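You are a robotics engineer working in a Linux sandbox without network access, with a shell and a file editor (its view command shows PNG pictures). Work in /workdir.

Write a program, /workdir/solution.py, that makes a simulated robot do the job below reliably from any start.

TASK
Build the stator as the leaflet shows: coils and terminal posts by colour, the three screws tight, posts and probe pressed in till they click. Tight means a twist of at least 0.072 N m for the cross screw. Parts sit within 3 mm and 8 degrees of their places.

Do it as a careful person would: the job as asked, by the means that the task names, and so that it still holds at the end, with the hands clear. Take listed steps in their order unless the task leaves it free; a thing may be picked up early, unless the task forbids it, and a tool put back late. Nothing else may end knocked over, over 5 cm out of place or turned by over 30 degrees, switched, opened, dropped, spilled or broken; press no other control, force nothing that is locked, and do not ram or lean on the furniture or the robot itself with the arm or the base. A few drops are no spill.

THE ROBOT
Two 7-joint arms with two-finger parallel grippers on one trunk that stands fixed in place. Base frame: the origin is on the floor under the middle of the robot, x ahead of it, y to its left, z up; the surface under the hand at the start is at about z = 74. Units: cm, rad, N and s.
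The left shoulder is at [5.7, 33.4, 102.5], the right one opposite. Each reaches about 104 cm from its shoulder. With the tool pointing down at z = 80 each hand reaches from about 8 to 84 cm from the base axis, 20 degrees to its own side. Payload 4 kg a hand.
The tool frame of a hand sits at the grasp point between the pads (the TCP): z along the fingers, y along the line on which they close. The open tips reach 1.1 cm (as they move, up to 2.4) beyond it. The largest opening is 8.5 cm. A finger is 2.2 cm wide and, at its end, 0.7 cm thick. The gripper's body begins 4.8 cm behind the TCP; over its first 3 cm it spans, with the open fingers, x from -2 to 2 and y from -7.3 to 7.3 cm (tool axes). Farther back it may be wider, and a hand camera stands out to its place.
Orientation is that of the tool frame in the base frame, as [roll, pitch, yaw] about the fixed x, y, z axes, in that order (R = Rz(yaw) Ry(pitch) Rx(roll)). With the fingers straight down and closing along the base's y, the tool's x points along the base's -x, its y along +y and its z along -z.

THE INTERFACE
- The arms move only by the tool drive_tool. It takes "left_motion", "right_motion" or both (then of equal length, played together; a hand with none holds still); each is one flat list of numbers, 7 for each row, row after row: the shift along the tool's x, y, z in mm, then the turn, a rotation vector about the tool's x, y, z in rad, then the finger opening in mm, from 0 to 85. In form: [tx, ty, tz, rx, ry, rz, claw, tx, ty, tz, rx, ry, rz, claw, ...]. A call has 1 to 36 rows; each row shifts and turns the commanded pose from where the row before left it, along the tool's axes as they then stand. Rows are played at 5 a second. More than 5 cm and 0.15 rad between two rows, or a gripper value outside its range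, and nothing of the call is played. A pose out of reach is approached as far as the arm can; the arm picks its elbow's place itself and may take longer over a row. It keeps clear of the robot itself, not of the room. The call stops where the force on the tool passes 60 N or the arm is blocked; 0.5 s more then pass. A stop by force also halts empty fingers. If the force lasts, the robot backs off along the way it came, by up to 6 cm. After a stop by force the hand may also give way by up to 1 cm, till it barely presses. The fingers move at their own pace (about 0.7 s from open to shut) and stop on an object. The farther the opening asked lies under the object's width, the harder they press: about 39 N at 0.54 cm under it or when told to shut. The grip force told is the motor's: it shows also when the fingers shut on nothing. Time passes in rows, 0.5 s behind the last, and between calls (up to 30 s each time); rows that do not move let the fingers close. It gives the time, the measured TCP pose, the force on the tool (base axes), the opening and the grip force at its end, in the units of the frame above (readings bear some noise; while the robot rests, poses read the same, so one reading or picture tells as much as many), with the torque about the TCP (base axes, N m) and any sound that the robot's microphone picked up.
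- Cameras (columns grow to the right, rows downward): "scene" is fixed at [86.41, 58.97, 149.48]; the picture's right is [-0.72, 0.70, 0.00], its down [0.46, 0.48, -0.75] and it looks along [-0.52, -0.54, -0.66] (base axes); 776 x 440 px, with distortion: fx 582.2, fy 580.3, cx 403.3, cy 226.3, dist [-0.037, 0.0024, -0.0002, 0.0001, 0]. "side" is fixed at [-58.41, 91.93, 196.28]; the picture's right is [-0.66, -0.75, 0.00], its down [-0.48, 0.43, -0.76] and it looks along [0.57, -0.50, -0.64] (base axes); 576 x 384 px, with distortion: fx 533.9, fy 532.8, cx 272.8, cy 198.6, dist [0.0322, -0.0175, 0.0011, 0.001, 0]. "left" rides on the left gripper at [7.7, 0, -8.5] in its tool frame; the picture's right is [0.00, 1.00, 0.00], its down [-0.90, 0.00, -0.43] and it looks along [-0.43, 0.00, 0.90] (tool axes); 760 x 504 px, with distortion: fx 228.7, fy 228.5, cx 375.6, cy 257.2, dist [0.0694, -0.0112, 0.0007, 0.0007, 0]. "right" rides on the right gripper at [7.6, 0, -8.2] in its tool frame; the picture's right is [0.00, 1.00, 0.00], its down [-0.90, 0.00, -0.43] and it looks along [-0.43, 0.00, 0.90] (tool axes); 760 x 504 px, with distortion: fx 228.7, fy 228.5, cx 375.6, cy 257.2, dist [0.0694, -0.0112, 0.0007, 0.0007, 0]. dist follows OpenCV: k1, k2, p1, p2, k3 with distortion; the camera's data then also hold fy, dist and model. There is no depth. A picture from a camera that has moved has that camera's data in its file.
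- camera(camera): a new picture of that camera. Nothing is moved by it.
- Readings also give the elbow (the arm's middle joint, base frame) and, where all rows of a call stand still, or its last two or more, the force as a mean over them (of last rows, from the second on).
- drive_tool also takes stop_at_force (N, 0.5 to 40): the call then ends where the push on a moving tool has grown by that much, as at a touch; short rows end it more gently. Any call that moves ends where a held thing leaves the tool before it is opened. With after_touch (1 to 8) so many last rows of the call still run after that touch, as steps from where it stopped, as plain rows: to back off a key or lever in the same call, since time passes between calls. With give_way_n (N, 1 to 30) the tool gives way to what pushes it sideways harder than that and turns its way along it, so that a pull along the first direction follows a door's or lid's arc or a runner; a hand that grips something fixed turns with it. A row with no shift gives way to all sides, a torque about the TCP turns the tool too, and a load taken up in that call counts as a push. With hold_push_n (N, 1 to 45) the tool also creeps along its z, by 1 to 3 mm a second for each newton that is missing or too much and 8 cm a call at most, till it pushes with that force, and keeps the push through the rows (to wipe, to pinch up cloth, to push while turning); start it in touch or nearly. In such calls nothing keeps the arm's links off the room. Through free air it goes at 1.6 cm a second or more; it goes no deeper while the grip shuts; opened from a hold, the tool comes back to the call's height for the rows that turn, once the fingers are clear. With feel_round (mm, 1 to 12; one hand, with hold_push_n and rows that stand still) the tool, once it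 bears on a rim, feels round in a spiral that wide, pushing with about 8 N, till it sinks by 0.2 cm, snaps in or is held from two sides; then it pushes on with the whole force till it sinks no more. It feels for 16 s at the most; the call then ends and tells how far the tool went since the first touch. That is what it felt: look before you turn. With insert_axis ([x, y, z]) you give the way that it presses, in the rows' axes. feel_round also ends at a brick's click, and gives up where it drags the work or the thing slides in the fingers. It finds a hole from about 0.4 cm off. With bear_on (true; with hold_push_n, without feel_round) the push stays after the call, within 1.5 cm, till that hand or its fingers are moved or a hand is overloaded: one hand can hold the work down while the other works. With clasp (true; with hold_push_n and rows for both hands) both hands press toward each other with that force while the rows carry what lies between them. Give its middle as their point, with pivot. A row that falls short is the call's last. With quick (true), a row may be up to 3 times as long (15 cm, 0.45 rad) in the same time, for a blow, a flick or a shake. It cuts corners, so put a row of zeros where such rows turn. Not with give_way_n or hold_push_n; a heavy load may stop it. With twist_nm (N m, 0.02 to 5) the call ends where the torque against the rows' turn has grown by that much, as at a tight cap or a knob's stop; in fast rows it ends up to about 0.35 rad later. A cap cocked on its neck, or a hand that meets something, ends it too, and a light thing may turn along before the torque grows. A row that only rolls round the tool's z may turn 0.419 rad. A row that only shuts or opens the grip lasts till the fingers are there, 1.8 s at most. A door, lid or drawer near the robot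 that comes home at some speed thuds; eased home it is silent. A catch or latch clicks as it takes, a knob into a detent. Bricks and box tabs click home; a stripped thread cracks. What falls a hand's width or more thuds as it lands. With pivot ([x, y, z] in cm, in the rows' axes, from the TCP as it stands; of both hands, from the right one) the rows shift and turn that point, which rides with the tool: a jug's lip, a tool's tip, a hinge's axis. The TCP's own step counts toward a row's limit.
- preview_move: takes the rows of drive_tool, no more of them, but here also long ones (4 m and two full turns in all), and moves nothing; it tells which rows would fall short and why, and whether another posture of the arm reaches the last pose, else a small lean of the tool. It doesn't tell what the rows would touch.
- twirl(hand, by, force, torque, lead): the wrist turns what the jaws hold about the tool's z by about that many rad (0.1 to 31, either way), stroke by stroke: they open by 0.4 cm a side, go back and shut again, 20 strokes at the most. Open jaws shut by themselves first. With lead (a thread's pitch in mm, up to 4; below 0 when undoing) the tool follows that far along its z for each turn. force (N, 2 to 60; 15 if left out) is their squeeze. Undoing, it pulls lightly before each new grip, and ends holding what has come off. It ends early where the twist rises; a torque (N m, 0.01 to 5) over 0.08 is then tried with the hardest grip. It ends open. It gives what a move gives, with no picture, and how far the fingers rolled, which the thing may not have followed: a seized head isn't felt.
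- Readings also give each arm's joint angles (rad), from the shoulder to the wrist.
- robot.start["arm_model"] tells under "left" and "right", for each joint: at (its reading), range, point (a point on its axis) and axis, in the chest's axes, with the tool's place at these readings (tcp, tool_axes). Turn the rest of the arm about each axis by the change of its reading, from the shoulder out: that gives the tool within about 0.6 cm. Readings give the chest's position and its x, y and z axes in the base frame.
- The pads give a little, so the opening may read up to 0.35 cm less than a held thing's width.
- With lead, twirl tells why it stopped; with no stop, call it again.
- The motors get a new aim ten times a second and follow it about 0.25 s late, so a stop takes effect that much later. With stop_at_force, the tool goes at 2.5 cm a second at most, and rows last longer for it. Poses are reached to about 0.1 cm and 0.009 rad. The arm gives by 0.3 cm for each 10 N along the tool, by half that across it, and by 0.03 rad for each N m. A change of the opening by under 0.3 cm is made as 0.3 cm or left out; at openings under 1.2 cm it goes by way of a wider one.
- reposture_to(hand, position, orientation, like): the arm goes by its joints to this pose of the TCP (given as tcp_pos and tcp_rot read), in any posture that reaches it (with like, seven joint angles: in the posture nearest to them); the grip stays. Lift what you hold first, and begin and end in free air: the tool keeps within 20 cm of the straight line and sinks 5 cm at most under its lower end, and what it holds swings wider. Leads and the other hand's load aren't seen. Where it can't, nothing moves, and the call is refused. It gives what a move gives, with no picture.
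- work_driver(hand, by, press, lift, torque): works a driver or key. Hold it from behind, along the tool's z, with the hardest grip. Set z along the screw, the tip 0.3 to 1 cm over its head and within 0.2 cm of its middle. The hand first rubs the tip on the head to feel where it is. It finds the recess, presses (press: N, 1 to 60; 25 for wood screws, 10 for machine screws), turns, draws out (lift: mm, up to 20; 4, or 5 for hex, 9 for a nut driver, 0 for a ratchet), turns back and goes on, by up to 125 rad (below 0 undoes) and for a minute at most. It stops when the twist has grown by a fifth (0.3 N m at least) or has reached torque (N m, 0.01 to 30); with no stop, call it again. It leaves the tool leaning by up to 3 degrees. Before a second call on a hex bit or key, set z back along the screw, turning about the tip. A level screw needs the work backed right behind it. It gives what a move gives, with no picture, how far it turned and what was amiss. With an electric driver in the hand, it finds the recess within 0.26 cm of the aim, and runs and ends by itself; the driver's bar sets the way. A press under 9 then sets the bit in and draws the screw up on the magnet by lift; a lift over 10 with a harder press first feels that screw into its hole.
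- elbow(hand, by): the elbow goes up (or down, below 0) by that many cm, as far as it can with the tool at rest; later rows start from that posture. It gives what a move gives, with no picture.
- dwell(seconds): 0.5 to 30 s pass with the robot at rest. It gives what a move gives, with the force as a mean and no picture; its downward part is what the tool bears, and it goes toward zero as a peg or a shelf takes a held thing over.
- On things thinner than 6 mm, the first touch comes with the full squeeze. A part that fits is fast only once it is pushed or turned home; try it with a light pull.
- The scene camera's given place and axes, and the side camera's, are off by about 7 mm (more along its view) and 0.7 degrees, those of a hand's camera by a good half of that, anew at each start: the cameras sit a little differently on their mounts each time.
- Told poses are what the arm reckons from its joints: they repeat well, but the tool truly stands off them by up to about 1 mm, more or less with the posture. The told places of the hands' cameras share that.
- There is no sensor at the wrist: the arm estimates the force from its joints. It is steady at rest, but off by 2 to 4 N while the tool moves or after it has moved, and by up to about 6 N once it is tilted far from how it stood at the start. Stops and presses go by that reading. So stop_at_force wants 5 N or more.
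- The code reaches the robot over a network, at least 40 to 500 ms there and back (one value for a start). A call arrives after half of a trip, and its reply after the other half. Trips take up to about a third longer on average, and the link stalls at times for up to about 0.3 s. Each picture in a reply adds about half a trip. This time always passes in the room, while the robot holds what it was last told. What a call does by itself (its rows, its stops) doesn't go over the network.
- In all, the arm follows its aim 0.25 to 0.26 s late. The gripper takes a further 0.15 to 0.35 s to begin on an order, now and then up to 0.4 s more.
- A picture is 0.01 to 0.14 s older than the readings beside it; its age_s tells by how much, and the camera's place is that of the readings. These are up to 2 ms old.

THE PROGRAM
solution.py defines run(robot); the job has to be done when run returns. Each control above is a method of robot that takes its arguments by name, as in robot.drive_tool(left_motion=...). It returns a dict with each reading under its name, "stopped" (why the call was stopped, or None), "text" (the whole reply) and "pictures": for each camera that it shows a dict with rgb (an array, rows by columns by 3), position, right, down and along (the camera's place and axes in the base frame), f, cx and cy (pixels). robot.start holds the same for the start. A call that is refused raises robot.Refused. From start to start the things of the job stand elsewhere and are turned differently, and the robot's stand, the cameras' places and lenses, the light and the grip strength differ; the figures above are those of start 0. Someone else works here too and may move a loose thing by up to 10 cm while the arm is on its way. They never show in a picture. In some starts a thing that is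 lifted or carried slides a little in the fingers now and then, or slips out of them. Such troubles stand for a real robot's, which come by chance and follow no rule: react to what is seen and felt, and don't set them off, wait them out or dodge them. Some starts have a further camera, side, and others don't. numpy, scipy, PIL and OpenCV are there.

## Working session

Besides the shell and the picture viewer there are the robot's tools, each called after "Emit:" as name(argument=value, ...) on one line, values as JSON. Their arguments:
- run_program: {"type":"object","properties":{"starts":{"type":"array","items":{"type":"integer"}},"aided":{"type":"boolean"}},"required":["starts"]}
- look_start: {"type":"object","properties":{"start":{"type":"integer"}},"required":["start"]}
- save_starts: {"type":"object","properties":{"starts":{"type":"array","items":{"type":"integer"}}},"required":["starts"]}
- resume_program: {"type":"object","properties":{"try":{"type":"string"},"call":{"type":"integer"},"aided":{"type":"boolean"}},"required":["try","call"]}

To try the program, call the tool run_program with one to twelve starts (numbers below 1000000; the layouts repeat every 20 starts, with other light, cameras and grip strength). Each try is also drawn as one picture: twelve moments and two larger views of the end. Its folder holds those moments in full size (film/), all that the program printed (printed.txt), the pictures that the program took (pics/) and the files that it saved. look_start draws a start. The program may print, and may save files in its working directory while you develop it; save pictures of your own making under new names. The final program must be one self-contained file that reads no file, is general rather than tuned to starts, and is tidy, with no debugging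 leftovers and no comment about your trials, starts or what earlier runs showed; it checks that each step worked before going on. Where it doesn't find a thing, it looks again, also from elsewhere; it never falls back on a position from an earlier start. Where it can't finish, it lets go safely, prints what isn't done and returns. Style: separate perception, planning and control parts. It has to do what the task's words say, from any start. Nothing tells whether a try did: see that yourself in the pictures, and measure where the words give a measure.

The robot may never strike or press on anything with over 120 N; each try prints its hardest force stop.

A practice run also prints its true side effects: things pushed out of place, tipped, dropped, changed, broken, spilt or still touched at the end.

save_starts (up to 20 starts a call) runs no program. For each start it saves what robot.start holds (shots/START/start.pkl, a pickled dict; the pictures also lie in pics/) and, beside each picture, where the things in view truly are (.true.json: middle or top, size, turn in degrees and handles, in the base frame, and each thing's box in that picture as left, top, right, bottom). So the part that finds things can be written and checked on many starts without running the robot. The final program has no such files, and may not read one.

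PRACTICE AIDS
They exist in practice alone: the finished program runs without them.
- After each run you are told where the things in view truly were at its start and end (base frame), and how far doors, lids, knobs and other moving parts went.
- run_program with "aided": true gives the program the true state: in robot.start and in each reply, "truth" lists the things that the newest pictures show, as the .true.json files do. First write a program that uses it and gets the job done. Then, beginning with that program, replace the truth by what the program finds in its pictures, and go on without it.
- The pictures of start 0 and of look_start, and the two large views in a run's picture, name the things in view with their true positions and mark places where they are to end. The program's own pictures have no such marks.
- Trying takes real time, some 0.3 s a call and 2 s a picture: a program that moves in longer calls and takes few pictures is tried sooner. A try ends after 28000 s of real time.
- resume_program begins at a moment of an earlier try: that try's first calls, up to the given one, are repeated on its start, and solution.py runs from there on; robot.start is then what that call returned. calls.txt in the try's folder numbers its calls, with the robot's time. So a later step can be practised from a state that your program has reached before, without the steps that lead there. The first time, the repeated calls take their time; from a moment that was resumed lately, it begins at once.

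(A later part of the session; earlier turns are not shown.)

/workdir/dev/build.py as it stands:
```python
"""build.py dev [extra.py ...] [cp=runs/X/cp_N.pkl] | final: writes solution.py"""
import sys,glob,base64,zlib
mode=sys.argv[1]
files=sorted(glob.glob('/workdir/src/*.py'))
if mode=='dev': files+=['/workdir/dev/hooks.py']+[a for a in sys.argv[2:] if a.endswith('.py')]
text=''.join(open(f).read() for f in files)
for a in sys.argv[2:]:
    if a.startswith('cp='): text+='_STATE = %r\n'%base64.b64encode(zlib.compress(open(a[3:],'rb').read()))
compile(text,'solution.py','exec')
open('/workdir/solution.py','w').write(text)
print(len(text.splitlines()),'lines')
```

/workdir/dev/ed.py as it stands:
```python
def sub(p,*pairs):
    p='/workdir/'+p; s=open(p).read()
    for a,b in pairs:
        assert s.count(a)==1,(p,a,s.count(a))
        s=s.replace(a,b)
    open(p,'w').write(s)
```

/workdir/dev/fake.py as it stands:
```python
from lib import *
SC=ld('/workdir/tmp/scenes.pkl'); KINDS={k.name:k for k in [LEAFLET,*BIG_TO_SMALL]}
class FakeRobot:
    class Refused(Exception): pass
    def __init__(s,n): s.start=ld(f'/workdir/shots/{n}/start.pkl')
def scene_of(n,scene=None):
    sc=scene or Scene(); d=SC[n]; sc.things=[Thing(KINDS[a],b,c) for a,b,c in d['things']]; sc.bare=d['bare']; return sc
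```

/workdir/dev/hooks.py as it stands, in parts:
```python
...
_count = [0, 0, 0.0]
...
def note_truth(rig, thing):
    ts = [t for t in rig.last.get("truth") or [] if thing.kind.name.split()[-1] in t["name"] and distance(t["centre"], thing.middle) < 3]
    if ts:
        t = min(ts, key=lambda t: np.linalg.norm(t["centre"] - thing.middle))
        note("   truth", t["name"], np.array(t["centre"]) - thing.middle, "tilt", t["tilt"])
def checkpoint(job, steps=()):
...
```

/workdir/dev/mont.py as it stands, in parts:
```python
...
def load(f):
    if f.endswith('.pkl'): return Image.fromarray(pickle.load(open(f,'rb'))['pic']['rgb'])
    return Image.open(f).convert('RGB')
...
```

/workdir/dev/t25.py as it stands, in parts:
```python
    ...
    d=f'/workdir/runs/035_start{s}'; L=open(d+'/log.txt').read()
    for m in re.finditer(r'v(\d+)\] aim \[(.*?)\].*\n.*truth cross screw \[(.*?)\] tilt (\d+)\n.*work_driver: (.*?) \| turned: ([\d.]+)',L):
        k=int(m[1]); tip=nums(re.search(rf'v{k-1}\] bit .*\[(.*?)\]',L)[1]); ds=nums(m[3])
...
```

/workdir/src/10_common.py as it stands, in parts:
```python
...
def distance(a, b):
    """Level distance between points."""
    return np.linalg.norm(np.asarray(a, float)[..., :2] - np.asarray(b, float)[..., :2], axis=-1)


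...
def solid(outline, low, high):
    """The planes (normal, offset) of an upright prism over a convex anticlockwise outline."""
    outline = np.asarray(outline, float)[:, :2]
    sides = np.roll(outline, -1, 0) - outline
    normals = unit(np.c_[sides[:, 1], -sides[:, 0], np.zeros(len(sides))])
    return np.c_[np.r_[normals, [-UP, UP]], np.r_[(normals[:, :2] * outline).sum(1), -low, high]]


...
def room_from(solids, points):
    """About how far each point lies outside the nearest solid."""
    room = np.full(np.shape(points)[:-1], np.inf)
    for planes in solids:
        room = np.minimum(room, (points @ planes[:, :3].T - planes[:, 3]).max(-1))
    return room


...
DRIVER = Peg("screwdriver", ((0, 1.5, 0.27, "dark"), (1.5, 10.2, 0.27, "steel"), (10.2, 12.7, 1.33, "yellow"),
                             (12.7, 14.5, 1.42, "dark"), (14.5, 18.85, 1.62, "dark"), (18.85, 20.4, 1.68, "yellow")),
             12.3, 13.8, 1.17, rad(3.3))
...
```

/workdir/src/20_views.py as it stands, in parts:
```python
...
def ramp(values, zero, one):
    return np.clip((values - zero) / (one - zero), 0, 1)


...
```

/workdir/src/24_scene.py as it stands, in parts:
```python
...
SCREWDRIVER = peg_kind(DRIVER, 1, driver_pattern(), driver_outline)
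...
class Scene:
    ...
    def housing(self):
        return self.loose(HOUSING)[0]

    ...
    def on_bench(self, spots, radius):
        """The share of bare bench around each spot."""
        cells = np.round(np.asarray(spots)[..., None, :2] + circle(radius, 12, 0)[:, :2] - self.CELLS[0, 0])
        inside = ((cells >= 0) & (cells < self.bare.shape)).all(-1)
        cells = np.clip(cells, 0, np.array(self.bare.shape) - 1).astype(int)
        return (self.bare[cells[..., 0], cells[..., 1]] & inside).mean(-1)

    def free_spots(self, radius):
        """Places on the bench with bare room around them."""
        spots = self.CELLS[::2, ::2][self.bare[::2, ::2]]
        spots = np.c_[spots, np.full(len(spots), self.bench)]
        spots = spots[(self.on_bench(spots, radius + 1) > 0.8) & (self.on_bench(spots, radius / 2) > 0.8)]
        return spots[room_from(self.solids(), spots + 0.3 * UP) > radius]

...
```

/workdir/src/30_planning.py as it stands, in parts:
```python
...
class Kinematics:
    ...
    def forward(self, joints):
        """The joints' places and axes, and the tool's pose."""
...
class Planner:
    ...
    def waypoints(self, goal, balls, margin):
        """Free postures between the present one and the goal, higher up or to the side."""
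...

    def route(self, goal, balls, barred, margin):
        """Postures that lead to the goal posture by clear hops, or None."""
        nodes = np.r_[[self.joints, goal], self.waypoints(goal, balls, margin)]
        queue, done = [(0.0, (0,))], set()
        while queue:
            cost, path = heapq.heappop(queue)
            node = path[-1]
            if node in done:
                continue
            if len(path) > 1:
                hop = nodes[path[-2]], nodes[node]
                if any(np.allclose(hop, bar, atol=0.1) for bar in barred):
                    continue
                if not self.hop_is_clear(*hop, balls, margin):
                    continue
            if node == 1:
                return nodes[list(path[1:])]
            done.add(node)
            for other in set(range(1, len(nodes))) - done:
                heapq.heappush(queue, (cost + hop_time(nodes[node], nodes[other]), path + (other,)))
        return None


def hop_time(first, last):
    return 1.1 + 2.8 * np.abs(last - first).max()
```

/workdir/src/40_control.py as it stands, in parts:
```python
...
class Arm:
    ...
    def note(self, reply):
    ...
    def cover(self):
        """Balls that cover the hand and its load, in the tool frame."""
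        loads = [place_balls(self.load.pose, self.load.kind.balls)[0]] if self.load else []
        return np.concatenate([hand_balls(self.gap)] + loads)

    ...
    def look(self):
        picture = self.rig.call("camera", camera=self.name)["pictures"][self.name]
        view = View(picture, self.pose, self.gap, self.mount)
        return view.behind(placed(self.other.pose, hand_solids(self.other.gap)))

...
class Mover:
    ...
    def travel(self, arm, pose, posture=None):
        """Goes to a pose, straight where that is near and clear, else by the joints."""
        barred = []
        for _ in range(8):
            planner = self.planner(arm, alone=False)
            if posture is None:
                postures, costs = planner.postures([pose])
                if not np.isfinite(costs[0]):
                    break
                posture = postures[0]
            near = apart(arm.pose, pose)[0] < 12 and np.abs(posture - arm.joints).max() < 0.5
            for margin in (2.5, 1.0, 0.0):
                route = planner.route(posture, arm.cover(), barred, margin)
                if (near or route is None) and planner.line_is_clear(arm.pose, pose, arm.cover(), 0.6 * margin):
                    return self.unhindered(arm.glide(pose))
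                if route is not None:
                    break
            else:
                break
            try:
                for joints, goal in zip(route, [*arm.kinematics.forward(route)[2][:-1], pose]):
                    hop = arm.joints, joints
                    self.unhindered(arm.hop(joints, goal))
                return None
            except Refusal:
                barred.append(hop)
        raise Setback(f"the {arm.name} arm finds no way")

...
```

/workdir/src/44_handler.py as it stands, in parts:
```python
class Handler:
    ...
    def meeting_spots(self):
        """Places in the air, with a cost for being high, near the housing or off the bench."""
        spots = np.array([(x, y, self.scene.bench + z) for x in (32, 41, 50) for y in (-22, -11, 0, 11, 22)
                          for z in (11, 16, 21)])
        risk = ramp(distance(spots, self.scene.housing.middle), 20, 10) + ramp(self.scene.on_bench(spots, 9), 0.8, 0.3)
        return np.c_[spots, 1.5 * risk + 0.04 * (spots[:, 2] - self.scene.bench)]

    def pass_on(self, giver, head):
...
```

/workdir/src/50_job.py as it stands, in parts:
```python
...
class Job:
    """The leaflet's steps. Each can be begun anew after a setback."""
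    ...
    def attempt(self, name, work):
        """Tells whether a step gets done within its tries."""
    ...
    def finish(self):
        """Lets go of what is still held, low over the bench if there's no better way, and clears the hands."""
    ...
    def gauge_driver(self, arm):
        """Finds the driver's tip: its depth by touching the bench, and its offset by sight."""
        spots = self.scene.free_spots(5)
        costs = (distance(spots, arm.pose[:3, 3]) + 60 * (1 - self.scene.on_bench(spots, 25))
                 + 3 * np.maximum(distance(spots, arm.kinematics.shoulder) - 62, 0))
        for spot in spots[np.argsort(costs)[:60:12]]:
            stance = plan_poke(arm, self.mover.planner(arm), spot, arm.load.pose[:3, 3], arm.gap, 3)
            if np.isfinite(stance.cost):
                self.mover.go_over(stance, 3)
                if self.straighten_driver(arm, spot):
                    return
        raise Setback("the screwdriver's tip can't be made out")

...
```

```bash
cd /workdir/dev && cat > /tmp/e1.py <<'E'
from ed import sub
sub('src/24_scene.py',
('''    def free_spots(self, radius):''','''    def risk(self, spots):
        """How bad it would be to drop a thing from each spot: high up, near the housing or near the bench's edge."""
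        bare = cv2.erode(self.bare.astype(np.uint8), np.ones((3, 3))) > 0
        edge = cv2.convexHull(self.CELLS[bare].astype(np.float32))[:, 0]
        inland = -room_from([solid(edge, 0, 1000)], spots)
        return (0.05 * (spots[:, 2] - self.bench) + 2 * ramp(inland, 20, 0)
                + 1.5 * ramp(distance(spots, self.housing.middle), 20, 10))

    def free_spots(self, radius):'''))
sub('src/44_handler.py',
('''        """Places in the air, with a cost for being high, near the housing or off the bench."""
        spots = np.array([(x, y, self.scene.bench + z) for x in (32, 41, 50) for y in (-22, -11, 0, 11, 22)
                          for z in (11, 16, 21)])
        risk = ramp(distance(spots, self.scene.housing.middle), 20, 10) + ramp(self.scene.on_bench(spots, 9), 0.8, 0.3)
        return np.c_[spots, 1.5 * risk + 0.04 * (spots[:, 2] - self.scene.bench)]
''','''        """Places in the air, each with its risk."""
        spots = np.array([(x, y, self.scene.bench + z) for x in (36, 44, 51, 58) for y in (-22, -11, 0, 11, 22)
                          for z in (11, 16, 21)])
        return np.c_[spots, self.scene.risk(spots)]
'''))
sub('src/50_job.py',
('''        costs = (distance(spots, arm.pose[:3, 3]) + 60 * (1 - self.scene.on_bench(spots, 25))
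''','''        costs = (distance(spots, arm.pose[:3, 3]) + 12 * self.scene.risk(spots)
'''))
sub('src/30_planning.py',
('''    def route(self, goal, balls, barred, margin):
        """Postures that lead to the goal posture by clear hops, or None."""
        nodes = np.r_[[self.joints, goal], self.waypoints(goal, balls, margin)]
''','''    def route(self, goal, balls, barred, margin, risk=None):
        """Postures that lead to the goal posture by clear hops, or None. It may shun risky places."""
        nodes = np.r_[[self.joints, goal], self.waypoints(goal, balls, margin)]
        tolls = 2 * risk(self.kinematics.forward(nodes)[2][:, :3, 3]) if risk else np.zeros(len(nodes))
'''),
('''(cost + hop_time(nodes[node], nodes[other]), path + (other,))''','''(cost + hop_time(nodes[node], nodes[other]) + tolls[other], path + (other,))'''))
sub('src/40_control.py',
('''planner.route(posture, arm.cover(), barred, margin)''','''planner.route(posture, arm.cover(), barred, margin, arm.load and self.scene.risk)'''))
E
PYTHONPATH=. python /tmp/e1.py; cat dry.py | head -60; cat > exp/e13.py <<'E'


def run(robot):
    key = int(abs(robot.start["left_tcp_pos"][0] * 100) + abs(robot.start["right_tcp_pos"][1] * 100))
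    neck = VARIANTS.get(key, 13.8)
    object.__setattr__(DRIVER, "neck", neck)
    note("VARIANT neck", neck, key)
    job = Job(robot)
    pass_on = job.handler.pass_on
    def looking(giver, head):
        taker = pass_on(giver, head)
        if taker.load.kind is SCREWDRIVER:
            giver.look(); note("side view", taker.gap); note_truth(job.rig, taker.held)
        return taker
    job.handler.pass_on = looking
    steps = [s for s in job.steps() if "coil" not in s[0]][:-4]
    while steps and job.attempt(*steps[0]):
        steps.pop(0)
        checkpoint(job, steps)
        if _count[2] > 1700: break
    job.finish()
    print("Not done: " + ", ".join(name for name, _ in steps) if steps else "done", neck)
E
python - <<'E'
import pickle
V={}
for s,n in zip((1,2,3,4,5,8,9,14,15),(13.8,13.8,13.8,15.0,15.0,15.0,16.6,16.6,13.8)):
    st=pickle.load(open(f'/workdir/shots/{s}/start.pkl','rb'))
    V[int(abs(st["left_tcp_pos"][0] * 100) + abs(st["right_tcp_pos"][1] * 100))]=n
print(V)
open('/workdir/dev/exp/e13.py','a').write(f'VARIANTS = {V}\n')
E
```

```text
"""Kinematic dry run of the whole job on surveyed layouts (no pictures, no physics): dry.py layouts..."""
from fake import *
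import lib
LOG=[]
def _note(*a):
    if a[0] in ('pick','SETBACK','put down','aim','SETBACK in recovery'): LOG.append(a)
lib.note=_note; lib.note_truth=lambda *a:None
class Kin(FakeRobot):
    def __init__(s,n):
        super().__init__(n); s.t=0
    def bind(s,rig): s.rig=rig; s.state={a.name:[a.pose.copy(),a.joints.copy(),a.gap] for a in rig.arms}
    def reply(s,**k):
        r=dict(stopped=None,text='',**k)
        for n,(p,q,g) in s.state.items():
            with warnings.catch_warnings():
                warnings.simplefilter('ignore'); e=Rotation.from_matrix(p[:3,:3]).as_euler('xyz')
            r.update({n+'_tcp_pos':p[:3,3],n+'_tcp_rot':e,n+'_joint angles':q,n+'_ft_force':[0,0,0],n+'_finger_gap':g})
        return r
    def drive_tool(s,left_motion=None,right_motion=None,**o):
        n='left' if left_motion else 'right'; st=s.state[n]; arm=getattr(s.rig,n)
        for row in np.reshape(left_motion or right_motion,(-1,7)):
            assert np.linalg.norm(row[:3])<=50 and np.linalg.norm(row[3:6])<=.15
            st[0]=st[0]@shift(*row[:3]/10)@turn(*row[3:6]); q,ok=arm.kinematics.solve(st[0],st[1],8); st[1]=q[0]; s.t+=.2
            if not ok[0]: LOG.append(('SHORT',n,st[0][:3,3].round()))
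        if not arm.load: st[2]=row[6]/10
        s.t+=.7
        if 'give_way_n' in o: s.rig.clicks+=1
        return s.reply()
    def reposture_to(s,hand,position,orientation,like):
        st=s.state[hand]; s.t+=hop_time(st[1],np.array(like)); st[0]=frame(Rotation.from_euler('xyz',orientation).as_matrix(),position); st[1]=np.array(like); return s.reply()
    def work_driver(s,**k): s.t+=80; r=s.reply(turned=20); r['stopped']='twist'; return r
def close_on(self,w): self.claw=max(w-.8,0); self.gap=self.rig.robot.state[self.name][2]=w; return True
def touch(self,tool,first,last): self.glide(tool,1.0); self.rig.robot.t+=4; return 0.0
Arm.close_on=close_on; Arm.touch=touch
class V:
    def behind(s,x): return s
Arm.look=lambda s:V()
Lookout.confirm=lambda s,v,t:True; Lookout.check_load=lambda s,a:None; Lookout.check_housing=lambda s,v:None; Lookout.check_seat=lambda s,*a:None; Lookout.review_housing=lambda s:None
def follow(s,t): s.scene.things.append(Thing(t.kind,upright(*t.middle[:2],74,1.0)@t.kind.rest))
Lookout.follow=follow; Lookout.search=lambda *a:None
lib.bit_in_view=lambda v,p:Fit(p,1,None)
def dry(n,change=None):
    LOG.clear(); t=time.time(); r=Kin(n); job=Job(r); r.bind(job.rig); scene_of(n,job.scene)
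    if change: change(job.scene)
    for a in job.rig.arms: a.grip(2.0); job.mover.park(a)
    steps=job.steps()[1:]; lib.TRIES=2
    while steps and job.attempt(*steps[0]): steps.pop(0)
    out=[]
    for a in LOG:
        if a[0]=='pick': out.append(a[1].replace(' coil','C').replace(' post','P').replace('screwdriver','DRV')[-4:].strip()+a[2][0].upper())
        elif a[0]=='put down': out.append('(down)')
        elif a[0]=='aim': out.append(f'<{a[3]:.0f}>')
        else: out.append(str(a))
    print(n,f'sim {r.t:.0f} cpu {time.time()-t:.0f}','LEFT '+steps[0][0] if steps else 'ok',' '.join(out)[:700],flush=True)
if __name__=='__main__':
    for n in sys.argv[1:]: dry(int(n))
{6148: 13.8, 6266: 13.8, 8214: 13.8, 5575: 15.0, 10454: 15.0, 6203: 15.0, 5358: 16.6, 6808: 16.6, 5881: 13.8}
```

```bash
cd /workdir/dev && sed -i 's/Lookout.check_load=lambda s,a:None;/Lookout.check_load=lambda s,a:None; lib.Job.lower_peg=staticmethod(lambda a,t,d:(a.glide(t),True)[1]);/' dry.py && (OMP_NUM_THREADS=1 python dry.py 1 3 4 > /tmp/d1 2>&1 & OMP_NUM_THREADS=1 python dry.py 8 9 15 > /tmp/d2 2>&1; wait; cat /tmp/d1 /tmp/d2 | cut -c1-400) && cd .. && python dev/build.py dev dev/exp/e13.py
```

```text
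1 sim 1212 cpu 32 ok redCL redCL lowCL lowCL lueCL lueCL ringL crewR crewR crewR DRVR <0> <0> <0> (down) luePR redPR lowPR (down) lowPR robeR
3 sim 1294 cpu 36 ok redCR redCL lowCL lowCL lueCL lueCL ringL crewR crewR crewR DRVR <0> <0> <0> (down) luePR (down) luePR redPR lowPR (down) lowPR robeR
4 sim 1253 cpu 35 ok redCL redCL lowCL lowCL lueCL lueCR ringR crewR crewR crewL DRVL <0> <0> <0> (down) luePR redPR lowPR robeR
8 sim 1255 cpu 34 ok redCR redCL lowCL lowCL lueCR lueCL ringL crewR crewL crewR DRVL <0> <0> <0> (down) luePR redPR lowPR robeR
9 sim 1295 cpu 36 ok redCL redCL lowCL lowCL lueCL lueCL ringL crewR crewR crewR (down) crewR DRVL <0> <0> <0> (down) luePR (down) luePR redPR lowPR robeR
15 sim 1267 cpu 36 ok redCR redCL lowCL lowCL lueCL lueCL ringL crewL crewR crewR DRVR <0> <0> <0> (down) luePR redPR lowPR robeR
2677 lines
```

Emit:
run_program(starts=[1,2,3,4,5,8,9,14,15], aided=true)

```text
start 1: the program ran to its end; ended at 1944 s after 708 calls; force stops 0; side effects: none; picture: runs/036_start1/film.png
truly, at the start (base frame, cm): stator housing middle [57.5, 10.5, 77.3], turned 82.0 degrees; red stator coil middle [37.7, 19.1, 77.1], turned 167.0 degrees; yellow stator coil middle [67.7, 33.3, 77.1], turned -82.0 degrees; blue stator coil middle [39.4, 36.8, 77.1], turned 17.0 degrees; red stator coil middle [65.8, 40.9, 77.1], turned 110.0 degrees; yellow stator coil middle [56.0, 25.1, 77.1], turned -18.0 degrees; blue stator coil middle [51.1, 31.7, 77.1], turned 61.0 degrees; connection ring middle [41.8, -8.2, 74.9], turned 16.0 degrees; cross screw middle [57.1, -10.6, 74.4], turned -111.0 degrees; cross screw middle [57.5, -17.2, 74.3], turned -54.0 degrees; cross screw middle [69.6, -24.9, 74.3], turned 50.0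 degrees; red terminal post middle [63.0, -30.2, 76.1], turned -139.0 degrees; yellow terminal post middle [75.5, -25.0, 74.7], turned 152.0 degrees; blue terminal post middle [68.0, -31.6, 74.7], turned 118.0 degrees; temperature probe middle [55.2, -36.3, 74.7], turned 60.0 degrees; cross screwdriver middle [47.8, -27.3, 75.5], turned -1.0 degrees
truly, at the end (base frame, cm): stator housing middle [57.5, 10.5, 77.3], turned 82.0 degrees; red stator coil middle [37.7, 19.1, 77.1], turned 167.0 degrees; yellow stator coil middle [67.7, 33.3, 77.1], turned -82.0 degrees; blue stator coil middle [39.4, 36.8, 77.1], turned 17.0 degrees; red stator coil middle [65.8, 40.9, 77.1], turned 110.0 degrees; yellow stator coil middle [56.0, 25.1, 77.1], turned -18.0 degrees; blue stator coil middle [51.1, 31.7, 77.1], turned 61.0 degrees; connection ring middle [58.3, 10.4, 81.5], turned 81.0 degrees; cross screw middle [54.7, 15.9, 80.7], turned -106.0 degrees; cross screw middle [63.5, 9.6, 80.7], turned -113.0 degrees; cross screw middle [53.3, 6.0, 80.7], turned 61.0 degrees; red terminal post middle [63.0, -30.2, 76.1], turned -139.0 degrees; yellow terminal post middle [75.5, -25.0, 74.7], turned 152.0 degrees; blue terminal post middle [68.0, -31.6, 74.7], turned 118.0 degrees; temperature probe middle [55.2, -36.3, 74.7], turned 60.0 degrees; cross screwdriver middle [36.6, -14.5, 74.8], turned 80.0 degrees
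putting the screwdriver back: the handover failed
putting the screwdriver back: the handover failed
putting the screwdriver back: the handover failed
putting the screwdriver back: the handover failed
putting the screwdriver back: the handover failed
putting the screwdriver back: the handover failed
putting the screwdriver back: the handover failed
putting the screwdriver back: the handover failed
Not done: putting the screwdriver back 13.8

start 2: the program ran to its end; ended at 1824 s after 487 calls; force stops 0; side effects: none; picture: runs/036_start2/film.png
truly, at the start (base frame, cm): stator housing middle [58.1, 13.2, 77.3], turned 52.0 degrees; red stator coil middle [34.9, 8.4, 77.1], turned 18.0 degrees; yellow stator coil middle [55.1, 31.2, 77.1], turned 124.0 degrees; blue stator coil middle [33.1, 26.6, 77.1], turned -19.0 degrees; red stator coil middle [50.7, 39.2, 77.1], turned -38.0 degrees; yellow stator coil middle [43.4, 26.2, 77.1], turned 154.0 degrees; blue stator coil middle [32.5, 37.1, 77.1], turned -10.0 degrees; connection ring middle [43.0, -15.0, 74.9], turned 8.0 degrees; cross screw middle [63.8, 0.3, 74.3], turned 172.0 degrees; cross screw middle [52.7, -0.6, 74.3], turned 13.0 degrees; cross screw middle [67.6, -11.4, 74.3], turned 71.0 degrees; red terminal post middle [68.8, -16.9, 74.7], turned -3.0 degrees; yellow terminal post middle [52.9, -14.7, 74.7], turned 159.0 degrees; blue terminal post middle [62.9, -16.7, 74.7], turned 149.0 degrees; temperature probe middle [69.3, -27.8, 74.7], turned -88.0 degrees; cross screwdriver middle [41.0, -30.3, 75.5], turned 19.0 degrees
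truly, at the end (base frame, cm): stator housing middle [58.0, 13.4, 77.3], turned 52.0 degrees; red stator coil middle [34.9, 8.4, 77.1], turned 18.0 degrees; yellow stator coil middle [55.1, 31.2, 77.1], turned 124.0 degrees; blue stator coil middle [33.1, 26.6, 77.1], turned -19.0 degrees; red stator coil middle [50.7, 39.2, 77.1], turned -38.0 degrees; yellow stator coil middle [43.4, 26.2, 77.1], turned 154.0 degrees; blue stator coil middle [32.5, 37.1, 77.1], turned -10.0 degrees; connection ring middle [58.8, 12.8, 81.5], turned 52.0 degrees; cross screw middle [52.2, 11.6, 80.7], turned -84.0 degrees; cross screw middle [62.8, 9.6, 80.7], turned -129.0 degrees; cross screw middle [58.3, 19.5, 80.7], turned -102.0 degrees; red terminal post middle [68.8, -16.9, 74.7], turned -3.0 degrees; yellow terminal post middle [52.9, -14.7, 74.7], turned 159.0 degrees; blue terminal post middle [62.9, -16.7, 74.7], turned 149.0 degrees; temperature probe middle [69.3, -27.8, 74.7], turned -88.0 degrees
tightening screw 2: the screw doesn't get tight
Not done: putting the screwdriver back 13.8

start 3: the program ran to its end; ended at 2658 s after 806 calls; force stops 0; side effects: none; picture: runs/036_start3/film.png
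truly, at the start (base frame, cm): stator housing middle [42.0, -9.0, 77.3], turned -144.0 degrees; red stator coil middle [37.7, 6.1, 77.1], turned -89.0 degrees; yellow stator coil middle [51.1, 12.2, 77.1], turned 91.0 degrees; blue stator coil middle [39.3, 29.0, 77.1], turned 16.0 degrees; red stator coil middle [53.0, 37.6, 77.1], turned -47.0 degrees; yellow stator coil middle [61.9, -0.8, 77.1], turned 97.0 degrees; blue stator coil middle [39.4, 14.3, 77.1], turned -110.0 degrees; connection ring middle [39.8, -28.0, 74.9], turned 166.0 degrees; cross screw middle [61.6, -9.0, 74.3], turned 47.0 degrees; cross screw middle [66.2, -25.2, 74.3], turned 9.0 degrees; cross screw middle [70.3, -25.1, 74.4], turned -124.0 degrees; red terminal post middle [78.3, -25.3, 74.7], turned -142.0 degrees; yellow terminal post middle [60.6, -46.1, 74.7], turned -52.0 degrees; blue terminal post middle [71.1, -19.9, 74.7], turned -54.0 degrees; temperature probe middle [52.5, -56.9, 74.7], turned -120.0 degrees; cross screwdriver middle [43.1, -42.0, 75.5], turned 5.0 degrees
truly, at the end (base frame, cm): stator housing middle [41.9, -9.0, 77.3], turned -144.0 degrees; red stator coil middle [37.7, 6.1, 77.1], turned -89.0 degrees; yellow stator coil middle [51.2, 12.3, 77.1], turned 92.0 degrees; blue stator coil middle [39.3, 29.0, 77.1], turned 16.0 degrees; red stator coil middle [53.0, 37.6, 77.1], turned -47.0 degrees; yellow stator coil middle [62.0, -0.8, 77.1], turned 95.0 degrees; blue stator coil middle [39.4, 14.3, 77.1], turned -110.0 degrees; connection ring middle [41.4, -8.4, 81.5], turned -143.0 degrees; cross screw middle [48.0, -8.9, 80.7], turned -164.0 degrees; cross screw middle [38.3, -4.1, 80.7], turned 167.0 degrees; cross screw middle [40.0,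 -14.8, 80.7], turned -178.0 degrees; red terminal post middle [78.3, -25.3, 74.7], turned -142.0 degrees; yellow terminal post middle [60.6, -46.1, 74.7], turned -52.0 degrees; blue terminal post middle [71.1, -19.9, 74.7], turned -54.0 degrees; temperature probe middle [52.5, -56.9, 74.7], turned -120.0 degrees
putting the screwdriver back: the handover failed
putting the screwdriver back: the handover failed
putting the screwdriver back: the handover failed
putting the screwdriver back: the handover failed
putting the screwdriver back: the handover failed
putting the screwdriver back: the handover failed
putting the screwdriver back: the handover failed
putting the screwdriver back: the handover failed
Not done: putting the screwdriver back 13.8

start 4: the program ran to its end; ended at 3328 s after 1198 calls; force stops 0; side effects: none; picture: runs/036_start4/film.png
truly, at the start (base frame, cm): stator housing middle [34.0, 9.2, 77.3], turned 179.0 degrees; red stator coil middle [38.6, 28.3, 77.1], turned 100.0 degrees; yellow stator coil middle [52.5, 20.2, 77.1], turned 53.0 degrees; blue stator coil middle [34.3, 35.7, 77.1], turned 140.0 degrees; red stator coil middle [49.4, 34.7, 77.1], turned -53.0 degrees; yellow stator coil middle [50.7, 12.4, 77.1], turned -73.0 degrees; blue stator coil middle [27.9, 23.2, 77.1], turned 156.0 degrees; connection ring middle [31.3, -20.8, 74.9], turned 10.0 degrees; cross screw middle [45.9, 0.3, 74.3], turned 18.0 degrees; cross screw middle [48.8, 1.4, 74.3], turned -111.0 degrees; cross screw middle [53.1, -23.3, 74.3], turned -134.0 degrees; red terminal post middle [59.8, -24.3, 74.7], turned -73.0 degrees; yellow terminal post middle [41.5, -22.1, 74.7], turned -96.0 degrees; blue terminal post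 middle [59.2, -19.2, 74.7], turned -87.0 degrees; temperature probe middle [61.2, -34.0, 74.7], turned -58.0 degrees; leaflet middle [72.7, 8.6, 87.3], turned -96.0 degrees
truly, at the end (base frame, cm): stator housing middle [34.0, 9.3, 77.3], turned 178.0 degrees; red stator coil middle [38.6, 28.3, 77.1], turned 100.0 degrees; yellow stator coil middle [52.5, 20.2, 77.1], turned 53.0 degrees; blue stator coil middle [34.3, 35.7, 77.1], turned 140.0 degrees; red stator coil middle [49.4, 34.7, 77.1], turned -53.0 degrees; yellow stator coil middle [50.7, 12.4, 77.1], turned -73.0 degrees; blue stator coil middle [27.9, 23.2, 77.1], turned 156.0 degrees; connection ring middle [45.5, 4.7, 75.7], turned -177.0 degrees; cross screw middle [34.2, 15.4, 81.2], turned -83.0 degrees; cross screw middle [28.9, 5.9, 80.7], turned -92.0 degrees; cross screw middle [40.8, 0.0, 75.5], turned 143.0 degrees; red terminal post middle [59.8, -24.3, 74.7], turned -73.0 degrees; yellow terminal post middle [41.5, -22.1, 74.7], turned -96.0 degrees; blue terminal post middle [59.2, -19.2, 74.7], turned -87.0 degrees; temperature probe middle [61.2, -34.0, 74.7], turned -58.0 degrees
screw 1: the screw has got away
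screw 3: the screw has got away
screw 3: the right arm finds no way
tightening screw 1: the screw doesn't get tight
tightening screw 1: the screwdriver couldn't be gripped
tightening screw 2: the screw doesn't get tight
tightening screw 2: the screw doesn't get tight
tightening screw 2: the screw doesn't get tight
tightening screw 2: the screw doesn't get tight
tightening screw 2: the screwdriver couldn't be gripped
tightening screw 2: the screwdriver has got away
tightening screw 2: the screw doesn't get tight
tightening screw 2: the screw doesn't get tight
Not done: tightening screw 2, tightening screw 3, putting the screwdriver back 15.0

start 5: the program ran to its end; ended at 1853 s after 576 calls; force stops 0; side effects: none; picture: runs/036_start5/film.png
truly, at the start (base frame, cm): stator housing middle [56.9, 2.3, 77.3], turned 29.0 degrees; red stator coil middle [57.0, 19.0, 77.1], turned -44.0 degrees; yellow stator coil middle [49.6, 25.1, 77.1], turned -163.0 degrees; blue stator coil middle [48.6, 48.9, 77.1], turned -6.0 degrees; red stator coil middle [55.1, 31.8, 77.1], turned -13.0 degrees; yellow stator coil middle [74.1, 16.4, 77.1], turned 114.0 degrees; blue stator coil middle [51.0, 38.3, 77.1], turned 108.0 degrees; connection ring middle [52.5, -18.8, 74.9], turned 10.0 degrees; cross screw middle [70.1, 3.5, 74.3], turned -8.0 degrees; cross screw middle [70.8, -5.4, 74.3], turned 178.0 degrees; cross screw middle [81.4, -17.2, 74.4], turned 174.0 degrees; red terminal post middle [82.5, -21.8, 74.7], turned 19.0 degrees; yellow terminal post middle [74.5, -26.4, 74.7], turned 104.0 degrees; blue terminal post middle [62.5, -17.6, 74.7], turned 35.0 degrees; temperature probe middle [83.0, -32.3, 74.7], turned -19.0 degrees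; cross screwdriver middle [52.2, -34.7, 75.5], turned 1.0 degrees
truly, at the end (base frame, cm): stator housing middle [56.9, 2.4, 77.3], turned 30.0 degrees; red stator coil middle [57.0, 19.0, 77.1], turned -44.0 degrees; yellow stator coil middle [49.6, 25.1, 77.1], turned -163.0 degrees; blue stator coil middle [48.6, 48.9, 77.1], turned -6.0 degrees; red stator coil middle [55.1, 31.8, 77.1], turned -13.0 degrees; yellow stator coil middle [74.1, 16.4, 77.1], turned 114.0 degrees; blue stator coil middle [51.0, 38.3, 77.1], turned 108.0 degrees; connection ring middle [57.2, 1.5, 81.5], turned 28.0 degrees; cross screw middle [50.8, 2.9, 80.7], turned 54.0 degrees; cross screw middle [59.5, 7.9, 80.7], turned -80.0 degrees; cross screw middle [59.8, -3.0, 81.5], turned 176.0 degrees; red terminal post middle [82.5, -21.8, 74.7], turned 19.0 degrees; yellow terminal post middle [74.5, -26.4, 74.7], turned 104.0 degrees; blue terminal post middle [62.5, -17.6, 74.7], turned 35.0 degrees; temperature probe middle [83.0, -32.3, 74.7], turned -19.0 degrees
screw 2: the screw couldn't be gripped
screw 3: no hand can get at the screw
screw 3: the screw couldn't be gripped
tightening screw 2: the screw doesn't get tight
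tightening screw 2: the screw doesn't get tight
Not done: tightening screw 3, putting the screwdriver back 15.0

start 8: the program ran to its end; ended at 1886 s after 520 calls; force stops 0; side effects: none; picture: runs/036_start8/film.png
truly, at the start (base frame, cm): stator housing middle [42.6, 3.7, 77.3], turned 180.0 degrees; red stator coil middle [33.2, 16.4, 77.1], turned 84.0 degrees; yellow stator coil middle [41.6, 28.2, 77.1], turned 142.0 degrees; blue stator coil middle [28.3, 41.5, 77.1], turned -82.0 degrees; red stator coil middle [39.3, 35.1, 77.1], turned -66.0 degrees; yellow stator coil middle [42.0, 20.1, 77.1], turned 167.0 degrees; blue stator coil middle [32.1, 31.2, 77.1], turned 165.0 degrees; connection ring middle [35.3, -16.6, 74.9], turned 81.0 degrees; cross screw middle [60.7, -16.7, 74.3], turned -131.0 degrees; cross screw middle [53.8, -4.2, 74.3], turned -2.0 degrees; cross screw middle [44.9, -14.2, 74.3], turned -70.0 degrees; red terminal post middle [67.2, -27.5, 74.7], turned -93.0 degrees; yellow terminal post middle [48.5, -30.9, 74.7], turned -95.0 degrees; blue terminal post middle [58.9, -23.3, 74.7], turned 22.0 degrees; temperature probe middle [56.2, -44.9, 74.7], turned 16.0 degrees; cross screwdriver middle [35.4, -29.5, 75.5], turned 7.0 degrees
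truly, at the end (base frame, cm): stator housing middle [43.0, 3.4, 77.3], turned 180.0 degrees; red stator coil middle [33.2, 16.4, 77.1], turned 84.0 degrees; yellow stator coil middle [41.6, 28.2, 77.1], turned 142.0 degrees; blue stator coil middle [28.3, 41.5, 77.1], turned -82.0 degrees; red stator coil middle [39.3, 35.1, 77.1], turned -66.0 degrees; yellow stator coil middle [42.0, 20.1, 77.1], turned 167.0 degrees; blue stator coil middle [32.1, 31.2, 77.1], turned 165.0 degrees; connection ring middle [43.1, 4.3, 81.5], turned 180.0 degrees; cross screw middle [47.9, -0.1, 80.7], turned 80.0 degrees; red terminal post middle [67.2, -27.5, 74.7], turned -93.0 degrees; yellow terminal post middle [48.5, -30.9, 74.7], turned -95.0 degrees; blue terminal post middle [58.9, -23.3, 74.7], turned 22.0 degrees; temperature probe middle [56.2, -44.9, 74.7], turned 16.0 degrees; cross screwdriver middle [45.0, 9.9, 91.5], turned 162.0 degrees
screw 1: the screw couldn't be gripped
screw 1: the screw couldn't be gripped
screw 2: the screw couldn't be gripped
screw 2: the screw couldn't be gripped
tightening screw 1: the screw doesn't get tight
tightening screw 1: the screwdriver has got away
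tightening screw 1: no hand can get at the screwdriver
Not done: putting the screwdriver back 15.0

start 9: the program ran to its end; ended at 2246 s after 775 calls; force stops 0; side effects: st driver on the floor; picture: runs/036_start9/film.png
truly, at the start (base frame, cm): stator housing middle [41.6, 5.4, 77.3], turned -152.0 degrees; red stator coil middle [28.9, 19.9, 77.1], turned -28.0 degrees; yellow stator coil middle [49.6, 26.5, 77.1], turned 104.0 degrees; blue stator coil middle [38.9, 37.9, 77.1], turned 179.0 degrees; red stator coil middle [57.5, 28.5, 77.1], turned -81.0 degrees; yellow stator coil middle [47.1, 19.3, 77.1], turned -147.0 degrees; blue stator coil middle [35.7, 31.0, 77.1], turned -33.0 degrees; connection ring middle [33.8, -13.1, 74.9], turned -83.0 degrees; cross screw middle [67.4, -10.3, 74.3], turned 26.0 degrees; cross screw middle [59.6, -6.6, 74.3], turned -75.0 degrees; cross screw middle [56.4, -18.2, 74.3], turned 37.0 degrees; red terminal post middle [66.5, -32.5, 74.7], turned 23.0 degrees; yellow terminal post middle [66.4, -14.6, 74.7], turned -123.0 degrees; blue terminal post middle [73.1, -10.8, 74.7], turned 127.0 degrees; temperature probe middle [39.8, -38.4, 74.7], turned -129.0 degrees; leaflet middle [72.4, 15.8, 87.3], turned -91.0 degrees
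truly, at the end (base frame, cm): stator housing middle [41.6, 5.4, 77.3], turned -152.0 degrees; red stator coil middle [28.9, 19.9, 77.1], turned -28.0 degrees; yellow stator coil middle [49.6, 26.5, 77.1], turned 104.0 degrees; blue stator coil middle [38.9, 37.9, 77.1], turned 179.0 degrees; red stator coil middle [57.5, 28.5, 77.1], turned -81.0 degrees; yellow stator coil middle [47.1, 19.3, 77.1], turned -147.0 degrees; blue stator coil middle [35.7, 31.0, 77.1], turned -33.0 degrees; connection ring middle [41.2, 6.2, 81.5], turned -153.0 degrees; cross screw middle [38.7, 10.8, 81.4], turned -74.0 degrees; cross screw middle [38.8, 0.0, 81.2], turned -177.0 degrees; cross screw middle [47.6, 4.7, 81.2], turned -125.0 degrees; red terminal post middle [66.5, -32.5, 74.7], turned 23.0 degrees; yellow terminal post middle [66.4, -14.6, 74.7], turned -123.0 degrees; blue terminal post middle [73.1, -10.8, 74.7], turned 127.0 degrees; temperature probe middle [39.8, -38.4, 74.7], turned -129.0 degrees
screw 2: no hand can get at the screw
screw 2: the screw couldn't be gripped
screw 2: the screw has got away
screw 3: no hand can get at the screw
tightening screw 1: the handover failed
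tightening screw 1: the screwdriver's tip can't be made out
tightening screw 1: the screwdriver's tip can't be made out
tightening screw 1: no hand can get at the screwdriver
tightening screw 1: no hand can get at the screwdriver
tightening screw 1: no screwdriver is to be seen
Not done: tightening screw 1, tightening screw 2, tightening screw 3, putting the screwdriver back 16.6

start 14: the program ran to its end; ended at 566 s after 277 calls; force stops 0; side effects: none; picture: runs/036_start14/film.png
truly, at the start (base frame, cm): stator housing middle [35.4, -6.1, 77.3], turned 130.0 degrees; red stator coil middle [29.6, 13.4, 77.1], turned 106.0 degrees; yellow stator coil middle [46.0, 10.5, 77.1], turned 180.0 degrees; blue stator coil middle [40.7, 23.2, 77.1], turned -158.0 degrees; red stator coil middle [48.7, 26.7, 77.1], turned 177.0 degrees; yellow stator coil middle [37.3, 9.0, 77.1], turned 89.0 degrees; blue stator coil middle [34.2, 20.8, 77.1], turned -54.0 degrees; connection ring middle [29.8, -28.0, 74.9], turned -42.0 degrees; cross screw middle [50.9, -6.5, 74.4], turned 14.0 degrees; cross screw middle [55.8, -6.7, 74.3], turned 124.0 degrees; cross screw middle [41.7, -32.0, 74.3], turned -98.0 degrees; red terminal post middle [61.4, -22.3, 74.7], turned 168.0 degrees; yellow terminal post middle [54.0, -37.8, 74.7], turned -179.0 degrees; blue terminal post middle [68.1, -20.0, 74.7], turned -13.0 degrees; temperature probe middle [62.6, -44.1, 74.7], turned -72.0 degrees; leaflet middle [71.5, 5.2, 87.3], turned -89.0 degrees
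truly, at the end (base frame, cm): stator housing middle [35.4, -6.1, 77.3], turned 130.0 degrees; red stator coil middle [29.6, 13.4, 77.1], turned 106.0 degrees; yellow stator coil middle [46.0, 10.5, 77.1], turned 180.0 degrees; blue stator coil middle [40.7, 23.2, 77.1], turned -158.0 degrees; red stator coil middle [48.7, 26.7, 77.1], turned 177.0 degrees; yellow stator coil middle [37.3, 9.0, 77.1], turned 89.0 degrees; blue stator coil middle [34.2, 20.8, 77.1], turned -54.0 degrees; connection ring middle [36.1, -5.6, 81.5], turned 130.0 degrees; cross screw middle [29.5, -4.6, 81.2], turned 103.0 degrees; cross screw middle [36.0, -12.2, 81.2], turned 88.0 degrees; cross screw middle [40.1, -2.2, 81.2], turned -97.0 degrees; red terminal post middle [61.4, -22.3, 74.7], turned 168.0 degrees; yellow terminal post middle [54.0, -37.8, 74.7], turned -179.0 degrees; blue terminal post middle [68.1, -20.0, 74.7], turned -13.0 degrees; temperature probe middle [62.6, -44.1, 74.7], turned -72.0 degrees; cross screwdriver middle [31.3, -45.0, 75.5], turned 5.0 degrees
screw 3: the screw has got away
screw 3: the screw couldn't be gripped
tightening screw 1: the screwdriver couldn't be gripped
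tightening screw 1: the screwdriver couldn't be gripped
tightening screw 1: the screwdriver couldn't be gripped
tightening screw 1: the screwdriver couldn't be gripped
tightening screw 1: the screwdriver couldn't be gripped
tightening screw 1: the screwdriver couldn't be gripped
tightening screw 1: the screwdriver couldn't be gripped
tightening screw 1: the screwdriver couldn't be gripped
Not done: tightening screw 1, tightening screw 2, tightening screw 3, putting the screwdriver back 16.6

start 15: the program ran to its end; ended at 1432 s after 399 calls; force stops 0; side effects: none; picture: runs/036_start15/film.png
truly, at the start (base frame, cm): stator housing middle [48.2, 1.8, 77.3], turned -113.0 degrees; red stator coil middle [36.7, 20.8, 77.1], turned 36.0 degrees; yellow stator coil middle [53.7, 18.1, 77.1], turned 35.0 degrees; blue stator coil middle [31.3, 50.2, 77.1], turned -22.0 degrees; red stator coil middle [32.7, 37.6, 77.1], turned 107.0 degrees; yellow stator coil middle [46.2, 23.6, 77.1], turned -160.0 degrees; blue stator coil middle [40.8, 31.2, 77.1], turned -90.0 degrees; connection ring middle [36.2, -21.0, 74.9], turned 172.0 degrees; cross screw middle [61.4, 2.0, 74.3], turned 21.0 degrees; cross screw middle [63.1, -12.9, 74.3], turned 3.0 degrees; cross screw middle [63.7, -4.8, 74.3], turned -17.0 degrees; red terminal post middle [62.6, -26.9, 74.7], turned -71.0 degrees; yellow terminal post middle [69.3, -23.0, 74.7], turned 4.0 degrees; blue terminal post middle [63.6, -21.2, 74.7], turned 22.0 degrees; temperature probe middle [51.4, -39.4, 74.7], turned 73.0 degrees; leaflet middle [76.7, 5.6, 87.3], turned -93.0 degrees
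truly, at the end (base frame, cm): stator housing middle [48.3, 1.9, 77.3], turned -113.0 degrees; red stator coil middle [36.7, 20.8, 77.1], turned 36.0 degrees; yellow stator coil middle [53.7, 18.1, 77.1], turned 35.0 degrees; blue stator coil middle [31.3, 50.2, 77.1], turned -22.0 degrees; red stator coil middle [32.7, 37.6, 77.1], turned 107.0 degrees; yellow stator coil middle [46.2, 23.6, 77.1], turned -160.0 degrees; blue stator coil middle [40.8, 31.2, 77.1], turned -90.0 degrees; connection ring middle [47.5, 2.2, 81.5], turned -113.0 degrees; cross screw middle [49.5, -4.1, 80.7], turned -133.0 degrees; cross screw middle [53.5, 5.1, 80.7], turned -101.0 degrees; cross screw middle [42.7, 4.3, 80.7], turned -152.0 degrees; red terminal post middle [62.6, -26.9, 74.7], turned -71.0 degrees; yellow terminal post middle [69.3, -23.0, 74.7], turned 4.0 degrees; blue terminal post middle [63.6, -21.2, 74.7], turned 22.0 degrees; temperature probe middle [51.4, -39.4, 74.7], turned 73.0 degrees; cross screwdriver middle [38.2, -35.2, 75.2], turned 2.0 degrees
ring: the ring has got away
screw 3: the screw couldn't be gripped
tightening screw 2: the screwdriver has got away
done 13.8
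```

```bash
cd /workdir; for s in 1 2 3 15 4 5 8 9; do echo "== $s $(grep VARIANT runs/036_start$s/log.txt)"; grep -E "\] bit |work_driver|side view|SETBACK tight" runs/036_start$s/log.txt | sed -e 's/^\[[^]]*\] *//' -e 's/work_driver: //' -e 's/the bit has //' -e 's/ | turned:/:/' -e 's/bit \([-0-9.]*\) \([0-9.]*\) \[ *\([-0-9.]*\) *\([-0-9.]*\) *\([-0-9.]*\) *\].*/(\3,\4,\5)/' -e 's/the twist has grown/TW/' -e 's/None/ok/' -e 's/SETBACK tightening/!!/' -e 's/\(: -\?[0-9]*\)\.[0-9]*/\1/' | tr '\n' ' ' | cut -c1-1500; echo; done
```

```text
== 1 [0 t=0 v0] VARIANT neck 13.8 6148
side view 2.92 (0.04,0.01,16.19) ok: 12 ok: 5 ok: 12 TW: 7 TW: 0 (-1.01,0.14,15.77) (-0.03,-0.01,15.83) ok: 8 ok: 15 ok: 13 TW: 8 TW: 0 (-0.17,0.04,15.47) ok: 12 ok: 14 TW: 11 TW: 0 

== 2 [0 t=0 v0] VARIANT neck 13.8 6266
side view 2.92 (0.11,-0.02,16.24) ok: 13 ok: 14 TW: 11 TW: 0 (-0.77,0.01,16.18) (-0.54,-0.04,16.18) (-0.44,-0.04,16.18) slid off the head: 0 (-1.49,0.12,16.04) (-0.41,0.1,16.13) found no recess: 0 (-1.28,0.,16.06) (-0.69,-0.05,16.1) (-0.42,-0.11,16.15) left its recess: 4 (-0.41,-0.14,16.13) slid off the head: 1 !! screw 2 the screw doesn't get tight side view 3.15 (-0.33,-0.11,16.4) ok: 12 ok: 14 TW: 7 TW: 0 (-0.63,-0.07,16.83) (-0.45,-0.07,16.35) found no recess: 0 (-0.57,-0.06,16.35) (-0.58,-0.07,16.36) (-0.57,-0.06,16.38) (-0.56,-0.07,16.35) slid off the head: 0 (-0.59,-0.11,16.35) (-0.61,-0.1,16.33) (-0.61,-0.09,16.33) (-0.62,-0.08,16.33) found no recess: 0 (-0.7,-0.05,16.34) (-0.68,-0.05,16.32) (-0.68,-0.03,16.32) (-0.66,-0.05,16.31) ok: 12 ok: 14 TW: 11 TW: 0 

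== 3 [0 t=0 v0] VARIANT neck 13.8 8214
side view 2.93 (-0.34,-0.1,16.06) ok: 8 ok: 14 ok: 13 found no recess: 4 (-1.43,0.06,15.48) (-0.41,0.13,15.52) TW: 0 found no recess: 0 (-1.05,-0.09,15.48) (-0.38,-0.19,15.47) TW: 1 TW: 0 (-1.08,-0.07,15.38) (-0.37,0.06,15.41) slid off the head: 5 (-0.47,0.01,15.42) ok: 13 ok: 14 ok: 13 TW: 2 TW: 0 (-0.27,0.07,15.42) ok: 9 it turns freely and follows no thread: 6 (-0.27,0.1,15.42) ok: 6 ok: 15 ok: 15 TW: 2 TW: 0 

== 15 [0 t=0 v0] VARIANT neck 13.8 5881
side view 2.92 (-0.27,-0.04,16.19) found no recess: 0 (-0.71,0.04,15.99) (-0.35,0.03,15.98) ok: 11 ok: 15 TW: 12 TW: 0 !! screw 2 the screwdriver has got away side view 3.15 (-0.21,0.05,16.25) found no recess: 3 (-0.19,0.03,15.54) ok: 2 ok: 14 TW: 14 TW: 0 (0.43,-0.07,15.44) ok: 14 ok: 14 TW: 9 TW: 0 

== 4 [0 t=0 v0] VARIANT neck 15.0 5575
side view 2.93 (-0.29,0.,17.3) slid off the head: 0 (-0.74,0.04,17.26) (-0.34,-0.07,17.28) ok: 11 found no recess: 9 (-0.33,0.06,17.17) ok: 10 slid off the head: 3 (-1.62,0.07,16.74) (-0.77,0.1,16.8) (-0.53,0.12,16.87) (-0.44,0.13,16.9) slid off the head: 0 !! screw 1 the screw doesn't get tight !! screw 1 the screwdriver couldn't be gripped side view 3.16 (-0.07,0.17,17.27) slid off the head: 0 (-0.06,0.14,17.27) slid off the head: 0 (-0.35,0.05,16.93) TW: 4 TW: 0 (-0.43,0.08,16.91) TW: 0 TW: 0 (-0.46,0.06,16.89) slid off the head: 0 (-0.29,0.11,16.9) slid off the head: 0 (-0.26,0.1,16.91) slid off the head: 0 !! screw 2 the screw doesn't get tight side view 3.21 (-0.26,0.28,17.23) TW: 1 TW: 0 (-0.23,0.14,17.25) slid off the head: 0 (-0.22,0.13,17.22) slid off the head: 0 (-0.29,0.06,17.23) slid off the head: 0 !! screw 2 the screw doesn't get tight side view 3.23 (-0.37,0.23,17.21) found no recess: 0 (-0.51,0.11,17.18) (-0.49,0.1,17.2) TW: 0 TW: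 0 (-0.54,0.07,17.17) (-0.54,0.06,17.17) (-0.54,0.07,17.18) (-0.53,0.07,17.17) TW: 0 TW: 0 (-0.55,0.03,17.19) (-0.52,0.03,17.15) (-0.54,0.03,17.18) (-0.53,0.03,17.17) TW: 0 TW: 0 !! screw 2 the screw doesn't get tight side view 2.95 (-0.22,0.08,17.24) TW: 0 TW: 0 (-0.54,0.03,17.21) (-0.3,0.07,17.21) found no recess: 0 (-0.5,0.1,17.2) (-0.28,0.06,17.2) TW: 0 TW: 0 (-0.46,-0.01,17.18) TW: 0 TW: 0 !! screw 2 the screw doesn't get tight !! screw 2 the screwdriver couldn't be gripped side view 3.21 (-0.31,0.05,17.36) TW: 0 TW: 0 !! screw 

== 5 [0 t=0 v0] VARIANT neck 15.0 10454
side view 2.92 (-0.25,-0.,17.46) left its recess: 2 (-1.38,0.15,17.28) (-0.08,0.13,17.32) slid off the head: 0 (-0.06,0.1,17.36) left its recess: 3 (-1.03,0.07,17.23) (-0.19,0.12,17.25) ok: 12 ok: 15 TW: 7 TW: 0 (-1.25,-0.07,17.05) (-0.38,-0.01,17.08) slid off the head: 2 (-0.72,0.1,17.) (-0.49,0.03,17.01) ok: 5 left its recess: 3 (1.23,-0.19,16.87) (0.45,-0.02,16.93) slid off the head: 7 (0.7,0.07,16.9) (0.29,0.08,16.9) left its recess: 6 !! screw 2 the screw doesn't get tight (0.18,0.11,16.87) found no recess: 8 (-0.16,0.05,16.8) ok: 12 ok: 12 found no recess: 0 (-1.29,0.14,16.62) (-0.02,0.14,16.68) slid off the head: 0 (0.03,0.02,16.66) TW: 2 slid off the head: 0 !! screw 2 the screw doesn't get tight (-1.6,0.03,16.45) (-0.24,-0.04,16.56) TW: 0 TW: 0 

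== 8 [0 t=0 v0] VARIANT neck 15.0 6203
side view 2.94 (-0.01,-0.09,17.42) slid off the head: 0 (-0.16,-0.03,17.39) found no recess: 1 (-0.4,0.15,17.4) left its recess: 0 (-0.41,0.12,17.4) slid off the head: 0 !! screw 1 the screw doesn't get tight !! screw 1 the screwdriver has got away !! screw 1 no hand can get at the screwdriver side view 2.91 (0.12,0.09,17.5) slid off the head: 5 (-0.49,0.02,17.21) ok: 4 found no recess: 0 (-1.1,0.07,17.11) (-0.47,0.07,17.15) ok: 10 TW: 13 TW: 0 (-0.94,0.,17.1) (-0.15,-0.07,17.12) ok: 13 ok: 14 TW: 10 TW: 0 (-0.46,0.,17.06) ok: 11 ok: 14 TW: 12 TW: 0 

== 9 [0 t=0 v0] VARIANT neck 16.6 5358
!! screw 1 the handover failed (12.08,0.02,3.52) (12.23,-0.02,2.58) (12.16,-0.03,2.99) (12.02,0.,3.79) (12.23,-0.08,2.52) (-0.07,-0.14,2.4) !! screw 1 the screwdriver's tip can't be made out (0.21,0.03,2.59) (-0.13,-0.18,2.55) (0.14,-0.18,2.49) (0.15,-0.04,2.57) (-0.13,-0.04,2.57) !! screw 1 the screwdriver's tip can't be made out !! screw 1 no hand can get at the screwdriver !! screw 1 no hand can get at the screwdriver !! screw 1 no screwdriver is to be seen 
```

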